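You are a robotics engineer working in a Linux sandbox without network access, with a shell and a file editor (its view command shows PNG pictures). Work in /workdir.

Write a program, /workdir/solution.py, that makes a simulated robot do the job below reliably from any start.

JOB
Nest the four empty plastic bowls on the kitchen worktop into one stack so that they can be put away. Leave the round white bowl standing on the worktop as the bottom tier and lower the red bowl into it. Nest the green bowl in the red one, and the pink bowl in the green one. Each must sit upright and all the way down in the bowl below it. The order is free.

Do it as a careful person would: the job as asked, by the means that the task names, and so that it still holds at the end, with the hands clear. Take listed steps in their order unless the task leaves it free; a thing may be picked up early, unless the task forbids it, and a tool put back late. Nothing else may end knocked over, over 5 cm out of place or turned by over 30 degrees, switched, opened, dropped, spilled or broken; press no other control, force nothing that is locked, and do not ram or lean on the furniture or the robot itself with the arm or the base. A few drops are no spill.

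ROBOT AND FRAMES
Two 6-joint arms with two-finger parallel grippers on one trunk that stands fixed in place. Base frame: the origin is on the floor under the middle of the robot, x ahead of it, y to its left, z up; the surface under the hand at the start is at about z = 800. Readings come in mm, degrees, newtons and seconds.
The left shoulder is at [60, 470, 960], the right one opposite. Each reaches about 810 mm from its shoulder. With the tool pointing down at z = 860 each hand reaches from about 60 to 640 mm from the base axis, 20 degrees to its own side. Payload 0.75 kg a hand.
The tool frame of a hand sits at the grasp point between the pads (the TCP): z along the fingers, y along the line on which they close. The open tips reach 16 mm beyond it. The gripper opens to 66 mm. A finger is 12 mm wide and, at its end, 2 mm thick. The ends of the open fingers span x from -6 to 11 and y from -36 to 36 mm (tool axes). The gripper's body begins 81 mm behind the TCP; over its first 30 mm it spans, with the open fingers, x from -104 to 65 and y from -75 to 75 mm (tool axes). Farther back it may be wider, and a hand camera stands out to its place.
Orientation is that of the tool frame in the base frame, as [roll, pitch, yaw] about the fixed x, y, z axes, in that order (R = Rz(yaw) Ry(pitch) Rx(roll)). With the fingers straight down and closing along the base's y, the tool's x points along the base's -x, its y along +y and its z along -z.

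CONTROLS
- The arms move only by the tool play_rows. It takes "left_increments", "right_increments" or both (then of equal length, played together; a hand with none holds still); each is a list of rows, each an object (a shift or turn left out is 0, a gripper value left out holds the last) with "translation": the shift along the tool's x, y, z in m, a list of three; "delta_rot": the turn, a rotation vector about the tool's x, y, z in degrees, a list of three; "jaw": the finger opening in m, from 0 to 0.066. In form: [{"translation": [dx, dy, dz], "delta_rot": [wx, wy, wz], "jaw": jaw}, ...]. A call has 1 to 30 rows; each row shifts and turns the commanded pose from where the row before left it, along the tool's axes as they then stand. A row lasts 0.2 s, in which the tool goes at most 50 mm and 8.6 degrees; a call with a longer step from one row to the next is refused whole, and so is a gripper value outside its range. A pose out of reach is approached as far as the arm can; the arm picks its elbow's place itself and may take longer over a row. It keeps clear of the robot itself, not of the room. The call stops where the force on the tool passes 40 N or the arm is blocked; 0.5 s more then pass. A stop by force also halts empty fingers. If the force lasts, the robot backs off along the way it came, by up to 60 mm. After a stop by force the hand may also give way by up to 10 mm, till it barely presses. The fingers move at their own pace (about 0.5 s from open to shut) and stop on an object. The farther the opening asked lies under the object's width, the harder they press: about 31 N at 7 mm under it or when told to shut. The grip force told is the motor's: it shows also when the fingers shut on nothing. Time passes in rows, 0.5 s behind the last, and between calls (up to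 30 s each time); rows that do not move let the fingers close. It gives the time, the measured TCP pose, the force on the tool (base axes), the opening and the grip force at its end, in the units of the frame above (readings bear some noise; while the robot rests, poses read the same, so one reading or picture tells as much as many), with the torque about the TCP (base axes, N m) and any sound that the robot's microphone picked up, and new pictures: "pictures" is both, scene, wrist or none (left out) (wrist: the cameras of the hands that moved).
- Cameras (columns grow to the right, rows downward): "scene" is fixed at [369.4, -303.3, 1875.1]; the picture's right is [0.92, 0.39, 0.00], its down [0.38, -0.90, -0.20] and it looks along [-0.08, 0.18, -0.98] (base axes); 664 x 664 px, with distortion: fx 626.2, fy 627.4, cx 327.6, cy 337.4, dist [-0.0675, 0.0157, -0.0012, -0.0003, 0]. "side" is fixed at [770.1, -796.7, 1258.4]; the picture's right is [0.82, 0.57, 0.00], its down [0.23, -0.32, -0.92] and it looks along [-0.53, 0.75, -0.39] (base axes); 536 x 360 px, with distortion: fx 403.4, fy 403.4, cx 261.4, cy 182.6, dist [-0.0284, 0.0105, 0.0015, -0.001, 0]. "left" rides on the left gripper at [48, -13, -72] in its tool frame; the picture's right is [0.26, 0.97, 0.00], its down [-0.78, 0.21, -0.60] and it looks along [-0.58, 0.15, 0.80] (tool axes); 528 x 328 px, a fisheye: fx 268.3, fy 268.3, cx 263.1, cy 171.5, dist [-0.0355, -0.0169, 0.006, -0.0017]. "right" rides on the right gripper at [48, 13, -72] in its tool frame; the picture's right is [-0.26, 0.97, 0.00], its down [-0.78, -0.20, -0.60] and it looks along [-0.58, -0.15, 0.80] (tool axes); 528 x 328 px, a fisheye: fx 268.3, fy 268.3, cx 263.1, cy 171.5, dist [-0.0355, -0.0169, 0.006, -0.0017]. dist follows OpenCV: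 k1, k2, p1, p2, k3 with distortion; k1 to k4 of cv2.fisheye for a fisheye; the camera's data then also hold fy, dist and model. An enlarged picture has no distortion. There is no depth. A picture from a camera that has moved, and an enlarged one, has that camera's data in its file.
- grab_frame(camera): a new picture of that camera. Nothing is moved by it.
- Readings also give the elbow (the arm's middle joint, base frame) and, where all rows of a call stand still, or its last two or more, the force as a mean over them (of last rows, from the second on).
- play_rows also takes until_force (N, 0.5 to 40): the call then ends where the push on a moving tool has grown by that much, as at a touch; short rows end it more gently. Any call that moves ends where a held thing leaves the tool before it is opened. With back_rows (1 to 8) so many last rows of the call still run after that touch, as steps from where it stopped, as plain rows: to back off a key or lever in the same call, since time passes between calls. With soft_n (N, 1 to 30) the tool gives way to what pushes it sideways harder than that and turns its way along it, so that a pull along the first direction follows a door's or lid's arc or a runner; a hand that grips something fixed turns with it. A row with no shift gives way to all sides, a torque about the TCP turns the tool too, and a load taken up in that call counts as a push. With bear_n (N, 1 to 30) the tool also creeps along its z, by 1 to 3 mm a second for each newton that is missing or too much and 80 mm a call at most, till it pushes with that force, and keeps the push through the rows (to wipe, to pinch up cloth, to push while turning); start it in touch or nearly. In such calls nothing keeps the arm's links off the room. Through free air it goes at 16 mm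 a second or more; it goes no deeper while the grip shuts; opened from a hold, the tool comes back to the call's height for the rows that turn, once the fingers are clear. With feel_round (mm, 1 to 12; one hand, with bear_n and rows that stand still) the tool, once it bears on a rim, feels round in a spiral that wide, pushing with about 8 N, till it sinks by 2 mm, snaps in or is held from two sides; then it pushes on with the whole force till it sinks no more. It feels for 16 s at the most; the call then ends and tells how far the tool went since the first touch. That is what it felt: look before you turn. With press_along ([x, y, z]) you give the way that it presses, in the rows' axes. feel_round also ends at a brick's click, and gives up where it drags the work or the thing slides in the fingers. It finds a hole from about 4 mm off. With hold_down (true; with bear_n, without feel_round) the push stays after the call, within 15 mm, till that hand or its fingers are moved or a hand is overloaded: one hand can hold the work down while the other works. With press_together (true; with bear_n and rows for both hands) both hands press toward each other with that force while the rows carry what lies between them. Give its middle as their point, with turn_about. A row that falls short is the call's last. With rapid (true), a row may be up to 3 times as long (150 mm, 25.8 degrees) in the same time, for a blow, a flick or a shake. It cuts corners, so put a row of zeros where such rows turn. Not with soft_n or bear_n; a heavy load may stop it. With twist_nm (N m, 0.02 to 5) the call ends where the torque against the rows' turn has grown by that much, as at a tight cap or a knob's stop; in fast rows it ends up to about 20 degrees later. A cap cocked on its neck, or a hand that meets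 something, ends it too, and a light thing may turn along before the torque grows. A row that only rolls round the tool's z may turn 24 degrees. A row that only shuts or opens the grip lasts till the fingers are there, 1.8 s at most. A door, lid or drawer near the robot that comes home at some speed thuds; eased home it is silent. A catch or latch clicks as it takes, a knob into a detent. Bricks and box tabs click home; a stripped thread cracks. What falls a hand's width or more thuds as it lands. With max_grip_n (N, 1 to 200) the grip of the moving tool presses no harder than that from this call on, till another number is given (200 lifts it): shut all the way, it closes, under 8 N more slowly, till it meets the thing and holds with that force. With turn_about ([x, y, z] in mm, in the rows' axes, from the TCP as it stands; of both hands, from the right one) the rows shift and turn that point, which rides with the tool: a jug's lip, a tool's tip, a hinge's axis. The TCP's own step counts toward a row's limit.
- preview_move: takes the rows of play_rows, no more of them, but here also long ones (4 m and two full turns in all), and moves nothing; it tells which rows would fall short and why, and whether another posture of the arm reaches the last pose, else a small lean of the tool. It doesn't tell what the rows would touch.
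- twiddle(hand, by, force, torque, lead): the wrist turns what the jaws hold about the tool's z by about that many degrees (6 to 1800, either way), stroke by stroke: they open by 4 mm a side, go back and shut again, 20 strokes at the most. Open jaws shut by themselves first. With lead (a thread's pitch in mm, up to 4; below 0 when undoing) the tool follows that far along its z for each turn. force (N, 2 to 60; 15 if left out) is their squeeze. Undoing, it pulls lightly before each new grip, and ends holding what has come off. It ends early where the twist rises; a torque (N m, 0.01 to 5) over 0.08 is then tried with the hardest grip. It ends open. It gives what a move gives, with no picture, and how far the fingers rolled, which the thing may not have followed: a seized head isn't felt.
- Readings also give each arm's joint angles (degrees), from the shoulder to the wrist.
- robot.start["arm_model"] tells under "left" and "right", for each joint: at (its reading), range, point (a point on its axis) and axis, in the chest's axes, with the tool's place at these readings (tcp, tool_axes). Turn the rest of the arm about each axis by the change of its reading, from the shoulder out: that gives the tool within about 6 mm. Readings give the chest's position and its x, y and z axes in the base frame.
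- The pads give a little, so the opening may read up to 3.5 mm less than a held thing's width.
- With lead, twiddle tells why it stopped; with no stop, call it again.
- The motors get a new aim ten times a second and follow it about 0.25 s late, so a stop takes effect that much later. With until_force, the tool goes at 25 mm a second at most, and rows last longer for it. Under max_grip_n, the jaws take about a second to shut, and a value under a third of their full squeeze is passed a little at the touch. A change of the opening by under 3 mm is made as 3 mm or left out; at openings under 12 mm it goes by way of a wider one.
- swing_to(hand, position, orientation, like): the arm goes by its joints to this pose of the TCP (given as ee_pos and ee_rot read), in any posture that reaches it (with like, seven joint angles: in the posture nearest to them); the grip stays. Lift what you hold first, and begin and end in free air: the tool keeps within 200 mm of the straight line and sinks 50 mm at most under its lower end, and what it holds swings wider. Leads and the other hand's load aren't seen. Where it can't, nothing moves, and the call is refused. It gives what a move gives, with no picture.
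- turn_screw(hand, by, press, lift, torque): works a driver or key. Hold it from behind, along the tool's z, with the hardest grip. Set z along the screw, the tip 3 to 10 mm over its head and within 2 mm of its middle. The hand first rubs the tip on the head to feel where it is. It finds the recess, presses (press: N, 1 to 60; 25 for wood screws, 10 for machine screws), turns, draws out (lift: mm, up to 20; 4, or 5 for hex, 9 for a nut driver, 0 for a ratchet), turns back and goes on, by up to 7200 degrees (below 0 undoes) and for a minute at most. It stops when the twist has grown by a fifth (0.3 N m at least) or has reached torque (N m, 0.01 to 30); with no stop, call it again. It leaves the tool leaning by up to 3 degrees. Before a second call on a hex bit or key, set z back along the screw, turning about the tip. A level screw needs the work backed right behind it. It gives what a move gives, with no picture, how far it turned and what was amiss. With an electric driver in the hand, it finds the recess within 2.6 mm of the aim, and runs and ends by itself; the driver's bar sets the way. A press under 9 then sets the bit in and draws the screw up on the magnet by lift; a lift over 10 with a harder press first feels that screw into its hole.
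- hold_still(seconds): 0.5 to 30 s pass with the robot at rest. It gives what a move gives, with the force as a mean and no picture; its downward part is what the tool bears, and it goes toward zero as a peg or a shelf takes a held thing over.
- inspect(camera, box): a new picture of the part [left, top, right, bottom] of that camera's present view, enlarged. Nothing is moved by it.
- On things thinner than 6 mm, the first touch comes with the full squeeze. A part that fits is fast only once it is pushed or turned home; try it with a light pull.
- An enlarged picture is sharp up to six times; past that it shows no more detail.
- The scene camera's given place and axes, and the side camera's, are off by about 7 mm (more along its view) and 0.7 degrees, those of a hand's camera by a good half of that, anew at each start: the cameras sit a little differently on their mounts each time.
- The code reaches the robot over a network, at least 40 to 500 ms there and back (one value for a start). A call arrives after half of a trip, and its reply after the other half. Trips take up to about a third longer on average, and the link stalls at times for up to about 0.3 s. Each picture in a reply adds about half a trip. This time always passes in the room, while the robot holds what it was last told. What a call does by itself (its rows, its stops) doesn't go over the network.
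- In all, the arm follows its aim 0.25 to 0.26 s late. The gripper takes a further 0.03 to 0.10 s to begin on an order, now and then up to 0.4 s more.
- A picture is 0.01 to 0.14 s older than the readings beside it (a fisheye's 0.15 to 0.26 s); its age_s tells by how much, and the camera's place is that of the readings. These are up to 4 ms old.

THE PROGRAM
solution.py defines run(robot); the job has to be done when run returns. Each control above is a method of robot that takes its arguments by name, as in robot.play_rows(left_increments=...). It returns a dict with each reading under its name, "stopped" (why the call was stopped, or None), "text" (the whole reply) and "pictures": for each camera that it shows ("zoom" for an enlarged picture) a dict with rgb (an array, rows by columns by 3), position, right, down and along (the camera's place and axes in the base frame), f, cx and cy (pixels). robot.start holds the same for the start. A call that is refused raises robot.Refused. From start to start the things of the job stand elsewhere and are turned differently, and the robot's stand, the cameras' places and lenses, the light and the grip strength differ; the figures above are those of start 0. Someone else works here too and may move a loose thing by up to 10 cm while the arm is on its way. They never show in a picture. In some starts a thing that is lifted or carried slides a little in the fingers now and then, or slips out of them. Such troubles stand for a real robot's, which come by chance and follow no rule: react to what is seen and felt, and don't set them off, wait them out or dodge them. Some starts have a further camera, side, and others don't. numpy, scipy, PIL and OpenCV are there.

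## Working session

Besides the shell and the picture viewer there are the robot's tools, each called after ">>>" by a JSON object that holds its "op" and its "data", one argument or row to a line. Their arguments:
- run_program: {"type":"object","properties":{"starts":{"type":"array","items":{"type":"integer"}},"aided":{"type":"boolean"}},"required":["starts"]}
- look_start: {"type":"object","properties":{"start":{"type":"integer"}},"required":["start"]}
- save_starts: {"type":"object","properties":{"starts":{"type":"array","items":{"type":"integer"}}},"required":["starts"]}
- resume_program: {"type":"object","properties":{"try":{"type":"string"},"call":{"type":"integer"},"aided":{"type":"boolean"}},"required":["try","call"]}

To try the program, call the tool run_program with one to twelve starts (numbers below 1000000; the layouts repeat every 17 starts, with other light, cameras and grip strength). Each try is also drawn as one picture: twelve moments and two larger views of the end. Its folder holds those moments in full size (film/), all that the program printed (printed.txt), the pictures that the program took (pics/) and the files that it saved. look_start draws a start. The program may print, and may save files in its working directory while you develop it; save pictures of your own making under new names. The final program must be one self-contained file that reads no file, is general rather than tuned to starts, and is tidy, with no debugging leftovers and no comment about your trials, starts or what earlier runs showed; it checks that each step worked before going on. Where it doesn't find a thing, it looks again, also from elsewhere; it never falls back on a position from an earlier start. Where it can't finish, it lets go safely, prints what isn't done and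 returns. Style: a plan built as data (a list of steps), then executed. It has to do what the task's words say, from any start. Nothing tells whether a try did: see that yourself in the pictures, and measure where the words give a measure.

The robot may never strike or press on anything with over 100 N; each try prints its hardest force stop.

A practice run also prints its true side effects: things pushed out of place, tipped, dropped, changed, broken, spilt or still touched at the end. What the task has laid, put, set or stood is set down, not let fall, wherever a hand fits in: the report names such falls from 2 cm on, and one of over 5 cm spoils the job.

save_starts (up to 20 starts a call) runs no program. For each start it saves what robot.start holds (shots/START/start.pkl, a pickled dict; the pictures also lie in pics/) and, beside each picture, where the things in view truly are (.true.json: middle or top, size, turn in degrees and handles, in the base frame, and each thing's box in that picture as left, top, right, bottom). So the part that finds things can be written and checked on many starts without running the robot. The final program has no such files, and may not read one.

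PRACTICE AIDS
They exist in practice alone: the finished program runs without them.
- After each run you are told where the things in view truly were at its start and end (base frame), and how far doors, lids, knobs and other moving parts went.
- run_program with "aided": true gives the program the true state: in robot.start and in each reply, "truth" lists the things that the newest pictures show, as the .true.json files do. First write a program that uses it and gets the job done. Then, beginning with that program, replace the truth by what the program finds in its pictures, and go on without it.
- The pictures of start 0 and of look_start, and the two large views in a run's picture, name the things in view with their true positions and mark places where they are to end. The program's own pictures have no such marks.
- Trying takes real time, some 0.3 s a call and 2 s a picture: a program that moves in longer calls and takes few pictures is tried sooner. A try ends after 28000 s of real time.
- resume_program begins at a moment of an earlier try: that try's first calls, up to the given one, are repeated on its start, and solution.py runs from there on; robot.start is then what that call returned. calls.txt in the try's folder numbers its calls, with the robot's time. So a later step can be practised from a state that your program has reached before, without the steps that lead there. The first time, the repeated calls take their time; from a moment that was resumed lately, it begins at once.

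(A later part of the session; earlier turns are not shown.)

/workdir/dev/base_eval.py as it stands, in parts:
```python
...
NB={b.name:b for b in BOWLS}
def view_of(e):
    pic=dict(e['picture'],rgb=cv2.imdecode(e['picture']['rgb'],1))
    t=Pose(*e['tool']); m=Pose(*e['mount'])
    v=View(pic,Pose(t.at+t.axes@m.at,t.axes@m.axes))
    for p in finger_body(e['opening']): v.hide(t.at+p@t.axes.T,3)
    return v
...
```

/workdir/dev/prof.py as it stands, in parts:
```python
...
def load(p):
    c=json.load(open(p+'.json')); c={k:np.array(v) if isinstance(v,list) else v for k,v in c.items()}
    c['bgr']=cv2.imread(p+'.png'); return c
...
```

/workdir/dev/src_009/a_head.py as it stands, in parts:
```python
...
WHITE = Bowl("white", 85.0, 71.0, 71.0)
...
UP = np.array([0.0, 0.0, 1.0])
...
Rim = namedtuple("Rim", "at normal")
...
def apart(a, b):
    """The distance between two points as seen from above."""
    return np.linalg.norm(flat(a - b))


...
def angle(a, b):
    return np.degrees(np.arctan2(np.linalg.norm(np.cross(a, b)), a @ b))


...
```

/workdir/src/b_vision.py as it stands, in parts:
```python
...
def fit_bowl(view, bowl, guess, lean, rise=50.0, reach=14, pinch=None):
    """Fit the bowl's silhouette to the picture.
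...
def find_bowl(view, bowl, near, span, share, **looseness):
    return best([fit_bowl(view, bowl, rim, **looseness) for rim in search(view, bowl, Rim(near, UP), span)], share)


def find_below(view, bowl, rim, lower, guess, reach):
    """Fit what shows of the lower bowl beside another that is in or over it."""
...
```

View /workdir/pics/m.png

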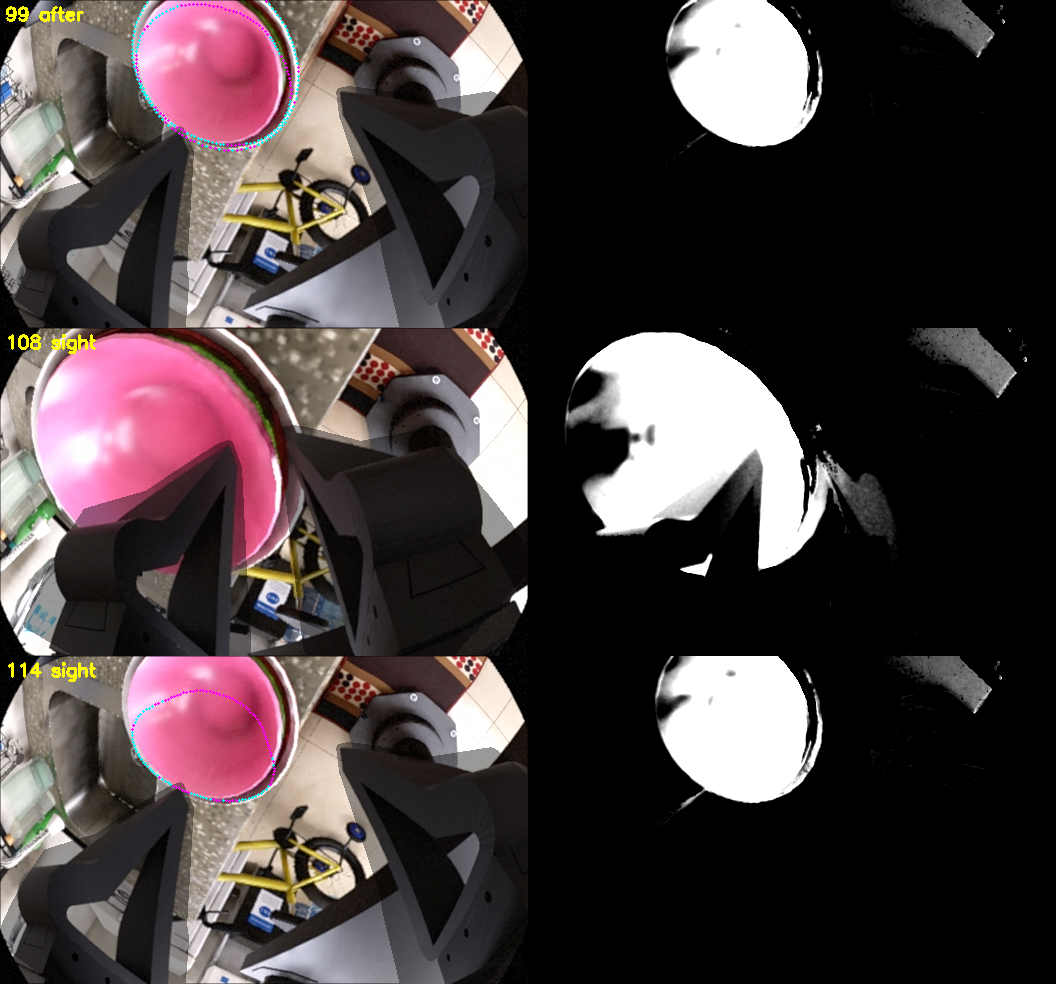

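```bash
cd /workdir; cat > /tmp/hsv.py <<'EOF'
exec(open('/workdir/dev/base_eval.py').read().split('def one')[0])
L=pickle.load(open('/workdir/runs/011_start13/log.pkl','rb'))
v=view_of([e for e in L if e['n']==99][0])
for y in (70,105):
    print(y,' '.join(f"{x}:{(v.hsv[y,x,0]+180)%360-180:.0f}/{v.hsv[y,x,1]:.2f}/{v.hsv[y,x,2]:.2f}" for x in range(268,300,2)))
v=view_of([e for e in L if e['n']==108][0])
for y in (60,130):
    print(y,' '.join(f"{x}:{(v.hsv[y,x,0]+180)%360-180:.0f}/{v.hsv[y,x,1]:.2f}/{v.hsv[y,x,2]:.2f}" for x in range(30,90,4)))
EOF
python3 /tmp/hsv.py; cat > dev/after_eval.py <<'EOF'
exec(open('/workdir/dev/base_eval.py').read().split('def one')[0])
def one(f):
    out=[]; rng=np.random.default_rng(1)
    for e in pickle.load(open(f,'rb')):
        if e['tag']!='after' or e['bowl']=='white': continue
        b=NB[e['bowl']]; T=e['truth']; v=view_of(e)
        if b.name not in T or 'white' not in T: continue
        seat=(e['fit'][0] if e['fit'] else T[b.name][0])*[1,1,0]+UP*(800+b.seat)+rng.normal(size=3)*[3,3,2]
        a=find_bowl(v,b,seat,140,0.35,lean=10)
        if not a: out.append((f,e['n'],b.name,None)); continue
        w=find_below(v,b,a,WHITE,a.at+UP*(71-b.seat),14)
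        if not w: out.append((f,e['n'],b.name,None)); continue
        s=w.at+UP*(b.seat-71)
        c=fit_bowl(v,b,Rim(s,UP),lean=4,rise=8,reach=5)
        tp=T[b.name][0][2]-T['white'][0][2]-(b.seat-71)
        out.append((f,e['n'],b.name,(T[b.name][1],tp,a.share,angle(a.normal,UP),a.at[2]-s[2],apart(a.at,s))+((c.share,angle(c.normal,UP),c.at[2]-s[2],apart(c.at,s)) if c else (0,0,0,0))+(w.share,w.seen)))
    return out
if __name__=='__main__':
    R=sum(Pool(8).map(one,sorted(sum([glob.glob(f'/workdir/runs/{r}_start*/log.pkl') for r in sys.argv[1:]],[]))),[])
    np.set_printoptions(precision=2)
    for name in ('red','green','pink'):
        A=np.array([r[3] for r in R if r[2]==name and r[3] and r[3][0]<2 and r[3][1]<1.6])
        print(name,len(A),'\n mean',A.mean(0),'\n min ',A.min(0),'\n max ',A.max(0))
    for r in R:
        if not r[3] or r[3][0]>=2 or r[3][1]>=1.6 or r[3][3]>3: print(r[0].split('/')[-2],r[1],r[2],r[3] and np.array(r[3]))
EOF
python3 dev/after_eval.py 007 009 011
```

```text
70 268:-15/0.84/0.66 270:-14/0.82/0.70 272:-15/0.80/0.75 274:-16/0.78/0.80 276:-20/0.71/0.86 278:-31/0.44/0.99 280:-42/0.27/0.99 282:-5/0.19/0.69 284:62/0.28/0.39 286:29/0.62/0.18 288:5/0.95/0.13 290:-4/0.64/0.22 292:-7/0.42/0.44 294:-9/0.23/0.67 296:-6/0.02/1.00 298:17/0.10/0.97
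105 268:-14/0.79/0.75 270:-15/0.79/0.78 272:-16/0.77/0.78 274:-23/0.54/0.87 276:-45/0.26/0.97 278:-33/0.38/0.58 280:-12/0.86/0.19 282:-3/0.79/0.23 284:-6/0.61/0.30 286:-8/0.53/0.35 288:-9/0.44/0.38 290:-6/0.12/0.75 292:28/0.05/0.97 294:25/0.22/0.74 296:27/0.27/0.69 298:26/0.28/0.65
60 30:36/0.27/0.09 34:0/0.07/0.50 38:-25/0.06/0.89 42:-12/0.11/0.62 46:-33/0.11/0.95 50:16/0.00/1.00 54:-117/0.00/1.00 58:-50/0.00/1.00 62:-61/0.07/1.00 66:-60/0.15/1.00 70:-54/0.25/0.99 74:-50/0.30/1.00 78:-47/0.37/1.00 82:-44/0.43/1.00 86:-42/0.46/1.00
130 30:130/0.16/0.50 34:96/0.12/0.33 38:-55/0.02/0.99 42:-60/0.19/0.99 46:-60/0.21/1.00 50:-60/0.18/1.00 54:-60/0.15/1.00 58:-60/0.13/1.00 62:-59/0.12/1.00 66:-59/0.10/1.00 70:-61/0.07/1.00 74:-60/0.02/1.00 78:-72/0.00/1.00 82:-26/0.00/1.00 86:37/0.00/1.00
red 30 
 mean [ 0.13 -0.97  0.78  1.16 -0.68  2.82  0.78  1.13 -0.7   2.76  0.67  0.74] 
 min  [ 0.   -1.    0.67  0.12 -2.86  0.48  0.65  0.06 -2.79  0.43  0.53  0.67] 
 max  [1.   0.   0.9  3.66 2.44 4.79 0.9  3.6  2.44 4.74 0.76 0.79]
green 29 
 mean [ 0.07 -1.29  0.86  2.09 -1.56  1.66  0.86  2.04 -1.47  1.6   0.65  0.73] 
 min  [ 0.   -1.5   0.76  0.87 -2.72  0.42  0.76  0.98 -2.31  0.53  0.42  0.65] 
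 max  [1.   1.5  0.98 4.17 1.14 3.82 0.99 4.15 1.18 3.77 0.81 0.82]
pink 26 
 mean [ 0.12 -0.46  0.78  1.95 -0.84  1.65  0.77  1.51 -0.96  1.27  0.5   0.58] 
 min  [ 0.   -0.5   0.51  0.34 -1.67  0.18  0.57  0.32 -2.77  0.13  0.33  0.51] 
 max  [ 1.    0.5   0.88 11.26  1.42 12.37  0.88  2.75  0.07  2.55  0.7   0.74]
007_start1 59 green [ 0.   -1.5   0.76  3.15 -2.49  1.38  0.76  3.05 -2.31  1.25  0.61  0.66]
007_start2 86 pink [2.   5.5  0.7  0.66 4.12 2.94 0.7  0.69 4.01 2.91 0.38 0.42]
009_start0 27 red [ 1.   -1.    0.78  3.66  2.44  4.79  0.77  3.6   2.44  4.74  0.74  0.77]
009_start13 58 green [5.   2.5  0.73 4.52 2.37 2.3  0.72 4.42 2.26 2.31 0.67 0.73]
009_start2 51 green [ 0.   -1.5   0.82  3.04 -2.72  2.77  0.79  2.56 -2.22  2.    0.67  0.7 ]
009_start4 50 green [13.    6.5   0.57 16.78  9.12  5.52  0.52 12.72  5.63  2.72  0.6   0.63]
011_start13 99 pink [ 0.   -0.5   0.51 11.26  1.42 12.37  0.57  2.75 -2.77  1.66  0.33  0.51]
011_start13 157 pink [2.   6.5  0.64 4.7  8.2  3.99 0.63 1.66 5.45 2.95 0.4  0.43]
011_start14 56 green [ 0.   -1.5   0.86  4.17 -2.32  3.82  0.86  4.15 -2.29  3.77  0.56  0.72]
011_start2 94 pink [4.   2.5  0.66 2.7  2.09 2.31 0.63 2.28 2.06 2.06 0.38 0.5 ]
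```

```bash
cd /workdir; for s in 1 14 5 3 7; do echo == $s; grep -E 'survey|shut|release|opened| out |JUMP|STOPPED' runs/011_start$s/trace.txt | sed -E 's/\[ *([0-9]+) +[0-9.]+\]/\1/; s/y-?[0-9]+//g; s/ +/ /g' | cut -c1-150; done 2>&1 | head -90
```

```text
== 1
7 survey white | r[ 428 -360 859]t0 w[ 405 -100 871]t0 g[400 80 856]t0 p[400 250 861]t0
15 before shut [-0.4 -0.5 -0.9] 0
16 shut 2.2 | r[ 427 -356 860]t3 w[ 405 -100 871]t0 g[400 80 856]t0 p[400 250 861]t0
25 release | r[405 -98 885]t1 w[ 405 -100 871]t0 g[400 80 856]t0 p[400 250 861]t0
26 opened | r[406 -97 875]t1 w[ 405 -101 871]t1 g[400 80 856]t0 p[400 250 861]t0
27 out [ -0.6 -0. -46.9] | r[ 404 -102 863]t0 w[ 404 -103 871]t0 g[400 80 856]t0 p[400 250 861]t0
40 before shut [-0.7 -4.2 -4.2] 0
44 shut 2.2 | r[ 415 -115 863]t0 w[ 414 -116 871]t0 g[407 77 860]t5 p[400 250 861]t0
53 release | r[ 415 -115 863]t0 w[ 414 -116 871]t0 g[ 413 -116 889]t0 p[400 250 861]t0
54 opened | r[ 415 -115 863]t0 w[ 414 -116 871]t0 g[ 416 -116 869]t3 p[400 250 861]t0
55 out [ 0.9 0.5 -45.9] | r[ 415 -115 863]t0 w[ 414 -116 871]t0 g[ 415 -115 864]t0 p[400 250 861]t0
64 before shut [ 0. 1. -1.3] 0
65 shut 2.2 | r[ 415 -115 863]t0 w[ 414 -116 871]t0 g[ 415 -115 864]t0 p[402 251 861]t1
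75 release | r[ 415 -115 863]t0 w[ 414 -116 871]t0 g[ 415 -115 864]t0 p[ 414 -117 894]t2
76 opened | r[ 415 -115 863]t0 w[ 414 -116 871]t0 g[ 415 -114 864]t1 p[ 414 -116 882]t3
77 out [ 0.9 1.5 -48.2] | r[ 414 -114 863]t0 w[ 414 -116 871]t0 g[ 414 -114 864]t0 p[ 414 -114 878]t0
81 survey pink | r[ 414 -114 863]t0 w[ 414 -116 871]t0 g[ 414 -114 864]t0 p[ 414 -114 878]t0
== 14
7 survey white | r[ 475 -329 859]t0 w[ 405 -100 871]t0 g[400 80 856]t0 p[391 265 861]t0
13 before shut [-2.4 -0.4 -1. ] 0
14 shut 2.4 | r[ 480 -338 861]t4 w[ 405 -100 871]t0 g[400 80 856]t0 p[391 265 861]t0
24 release | r[406 -99 885]t0 w[ 405 -100 871]t0 g[400 80 856]t0 p[391 265 861]t0
25 opened | r[407 -99 875]t3 w[ 403 -100 872]t2 g[400 80 856]t0 p[391 265 861]t0
26 out [ 0.5 -2.6 -48.9] | r[ 403 -102 863]t0 w[ 403 -100 871]t0 g[400 80 856]t0 p[391 265 861]t0
36 before shut [ 2.1 -3.6 -2.1] 0
41 shut 2.6 | r[ 410 -111 863]t0 w[ 410 -113 871]t0 g[408 76 858]t4 p[391 265 861]t0
46 JUMP 21.665964786682718 | r[ 410 -111 863]t0 w[ 410 -113 871]t0 g[401 -95 953]t2 p[391 265 861]t0
52 release | r[ 410 -111 863]t0 w[ 410 -113 871]t0 g[ 412 -115 885]t2 p[391 265 861]t0
53 opened | r[ 408 -112 864]t2 w[ 409 -113 871]t1 g[ 411 -115 872]t5 p[391 265 861]t0
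54 out [ -2.3 -0.9 -47.1] | r[ 408 -113 863]t0 w[ 408 -114 871]t0 g[ 408 -113 864]t0 p[391 265 861]t0
63 before shut [-1.2 -0.6 -0.2] 0
64 shut 4.3 | r[ 408 -113 863]t0 w[ 408 -114 871]t0 g[ 408 -113 864]t0 p[395 266 862]t1
75 release | r[ 408 -113 863]t0 w[ 408 -114 871]t0 g[ 408 -113 864]t0 p[ 409 -117 892]t0
76 opened | r[ 408 -113 863]t1 w[ 408 -114 871]t0 g[ 410 -114 867]t5 p[ 409 -116 889]t6
77 out [ 2.4 2.1 -51.3] | r[ 407 -113 863]t0 w[ 408 -114 871]t0 g[ 407 -113 864]t0 p[ 407 -113 878]t0
81 survey pink | r[ 407 -113 863]t0 w[ 408 -114 871]t0 g[ 407 -113 864]t0 p[ 407 -113 878]t0
== 5
7 survey white | r[ 536 -328 859]t0 w[ 455 -100 871]t0 g[450 80 856]t0 p[453 275 861]t0
13 before shut [-2.5 -0.4 -0.6] 0
14 shut 2.3 | r[ 541 -336 862]t5 w[ 455 -100 871]t0 g[450 80 856]t0 p[453 275 861]t0
23 release | r[454 -98 886]t1 w[ 455 -100 871]t0 g[450 80 856]t0 p[453 275 861]t0
24 opened | r[454 -98 876]t1 w[ 453 -101 872]t2 g[450 80 856]t0 p[453 275 861]t0
25 out [ 1.5 -1.5 -47.1] | r[453 -99 863]t0 w[ 452 -101 871]t0 g[450 80 856]t0 p[453 275 861]t0
36 before shut [-0.5 -1. -1.8] 0
37 shut 2.4 | r[ 458 -113 863]t0 w[ 459 -112 871]t0 g[459 73 859]t6 p[453 275 861]t0
47 release | r[ 458 -113 863]t0 w[ 459 -112 871]t0 g[ 459 -112 887]t1 p[453 275 861]t0
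48 opened | r[ 458 -113 863]t0 w[ 459 -112 871]t0 g[ 462 -113 872]t3 p[453 275 861]t0
49 out [ -0.1 1.1 -46. ] | r[ 459 -112 863]t0 w[ 458 -113 871]t0 g[ 459 -112 864]t0 p[453 275 861]t0
58 before shut [1.1 0.4 0.7] 0
59 shut 2.1 | r[ 459 -112 863]t0 w[ 458 -113 871]t0 g[ 459 -112 864]t0 p[452 274 861]t1
 STOPPED 64 stopped in row 3 (left hand): the force on the tool passed its limit at 40 N (the readings are from after the stop); the commanded pose is
73 release | r[ 459 -112 863]t0 w[ 458 -113 871]t0 g[ 459 -112 864]t1 p[ 458 -112 887]t0
74 opened | r[ 457 -110 864]t2 w[ 458 -111 871]t1 g[ 457 -109 865]t2 p[ 457 -110 883]t1
75 out [ -0.9 1.3 -47.6] | r[ 456 -108 863]t0 w[ 458 -110 871]t0 g[ 456 -108 864]t0 p[ 456 -108 878]t0
79 survey pink | r[ 456 -108 863]t0 w[ 458 -110 871]t0 g[ 456 -108 864]t0 p[ 456 -108 878]t0
== 3
7 survey white | r[ 500 -401 859]t0 w[ 587 -120 871]t0 g[450 80 856]t0 p[446 316 861]t0
13 before shut [-1.8 -0.7 -0.4] 0
14 shut 2.2 | r[ 500 -400 859]t0 w[ 587 -120 871]t0 g[450 80 856]t0 p[446 316 861]t0
23 release | r[ 587 -121 886]t1 w[ 587 -120 871]t0 g[450 80 856]t0 p[446 316 861]t0
24 opened | r[ 589 -123 873]t5 w[ 584 -121 871]t1 g[450 80 856]t0 p[446 316 861]t0
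25 out [ 0.8 -1.8 -47. ] | r[ 582 -120 863]t0 w[ 582 -122 871]t0 g[450 80 856]t0 p[446 316 861]t0
34 before shut [-1.3 -2.2 -1.3] 0
35 shut 3.8 | r[ 582 -120 863]t0 w[ 582 -122 871]t0 g[456 76 859]t4 p[446 316 861]t0
45 release | r[ 582 -120 863]t0 w[ 582 -122 871]t0 g[ 583 -121 886]t1 p[446 316 861]t0
46 opened | r[ 580 -120 864]t2 w[ 582 -122 871]t1 g[ 583 -122 873]t3 p[446 316 861]t0
47 out [ 0. -1.9 -46.7] | r[ 582 -121 863]t0 w[ 581 -122 871]t0 g[ 582 -121 864]t0 p[446 316 861]t0
56 before shut [2. 0.2 1.3] 0
57 shut 2.2 | r[ 582 -121 863]t0 w[ 581 -122 871]t0 g[ 582 -121 864]t0 p[445 312 862]t3
67 release | r[ 582 -121 863]t0 w[ 581 -122 871]t0 g[ 582 -121 864]t0 p[446 -7 862]t2
68 opened | r[ 582 -121 863]t0 w[ 581 -122 871]t0 g[ 582 -121 864]t0 p[446 -8 861]t0
69 out [ -1.1 -0.9 -45.7] | r[ 582 -121 863]t0 w[ 581 -122 871]t0 g[ 582 -121 864]t0 p[446 -8 861]t0
76 before shut [-1.7 0.1 -1.2] 0
77 shut 2.2 | r[ 582 -121 863]t0 w[ 581 -122 871]t0 g[ 582 -121 864]t0 p[450 -10 862]t3
86 release | r[ 581 -121 863]t0 w[ 581 -122 871]t0 g[ 580 -121 864]t0 p[ 580 -122 880]t0
87 opened | r[ 580 -121 863]t0 w[ 581 -122 871]t0 g[ 580 -122 864]t0 p[ 580 -122 878]t0
88 out [ 0.7 -1.5 -47.6] | r[ 580 -122 863]t0 w[ 581 -122 871]t0 g[ 580 -122 864]t0 p[ 580 -122 878]t0
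92 survey pink | r[ 580 -122 863]t0 w[ 581 -122 871]t0 g[ 580 -122 864]t0 p[ 580 -122 878]t0
== 7
7 survey white | r[ 489 -299 859]t0 w[ 455 -100 871]t0 g[442 92 856]t0 p[457 291 861]t0
11 JUMP 67.73579800312882 | r[ 528 -391 859]t0 w[ 455 -100 871]t0 g[442 92 856]t0 p[457 291 861]t0
18 before shut [-1.8 -0.8 0.3] 0
19 shut 2.4 | r[ 530 -401 861]t5 w[ 455 -100 871]t0 g[442 92 856]t0 p[457 291 861]t0
28 release | r[ 456 -101 887]t1 w[ 455 -100 871]t0 g[442 92 856]t0 p[457 291 861]t0
29 opened | r[ 458 -103 870]t5 w[ 453 -100 871]t1 g[442 92 856]t0 p[457 291 861]t0
30 out [ 0.4 -1.9 -48.1] | r[ 451 -101 863]t0 w[ 452 -101 871]t0 g[442 92 856]t0 p[457 291 861]t0
41 before shut [0.4 0.5 0.3] 0
42 shut 2.1 | r[ 451 -101 863]t0 w[ 452 -101 871]t0 g[443 90 857]t2 p[457 291 861]t0
52 release | r[ 451 -101 863]t0 w[ 452 -101 871]t0 g[ 451 -103 884]t1 p[457 291 861]t0
```

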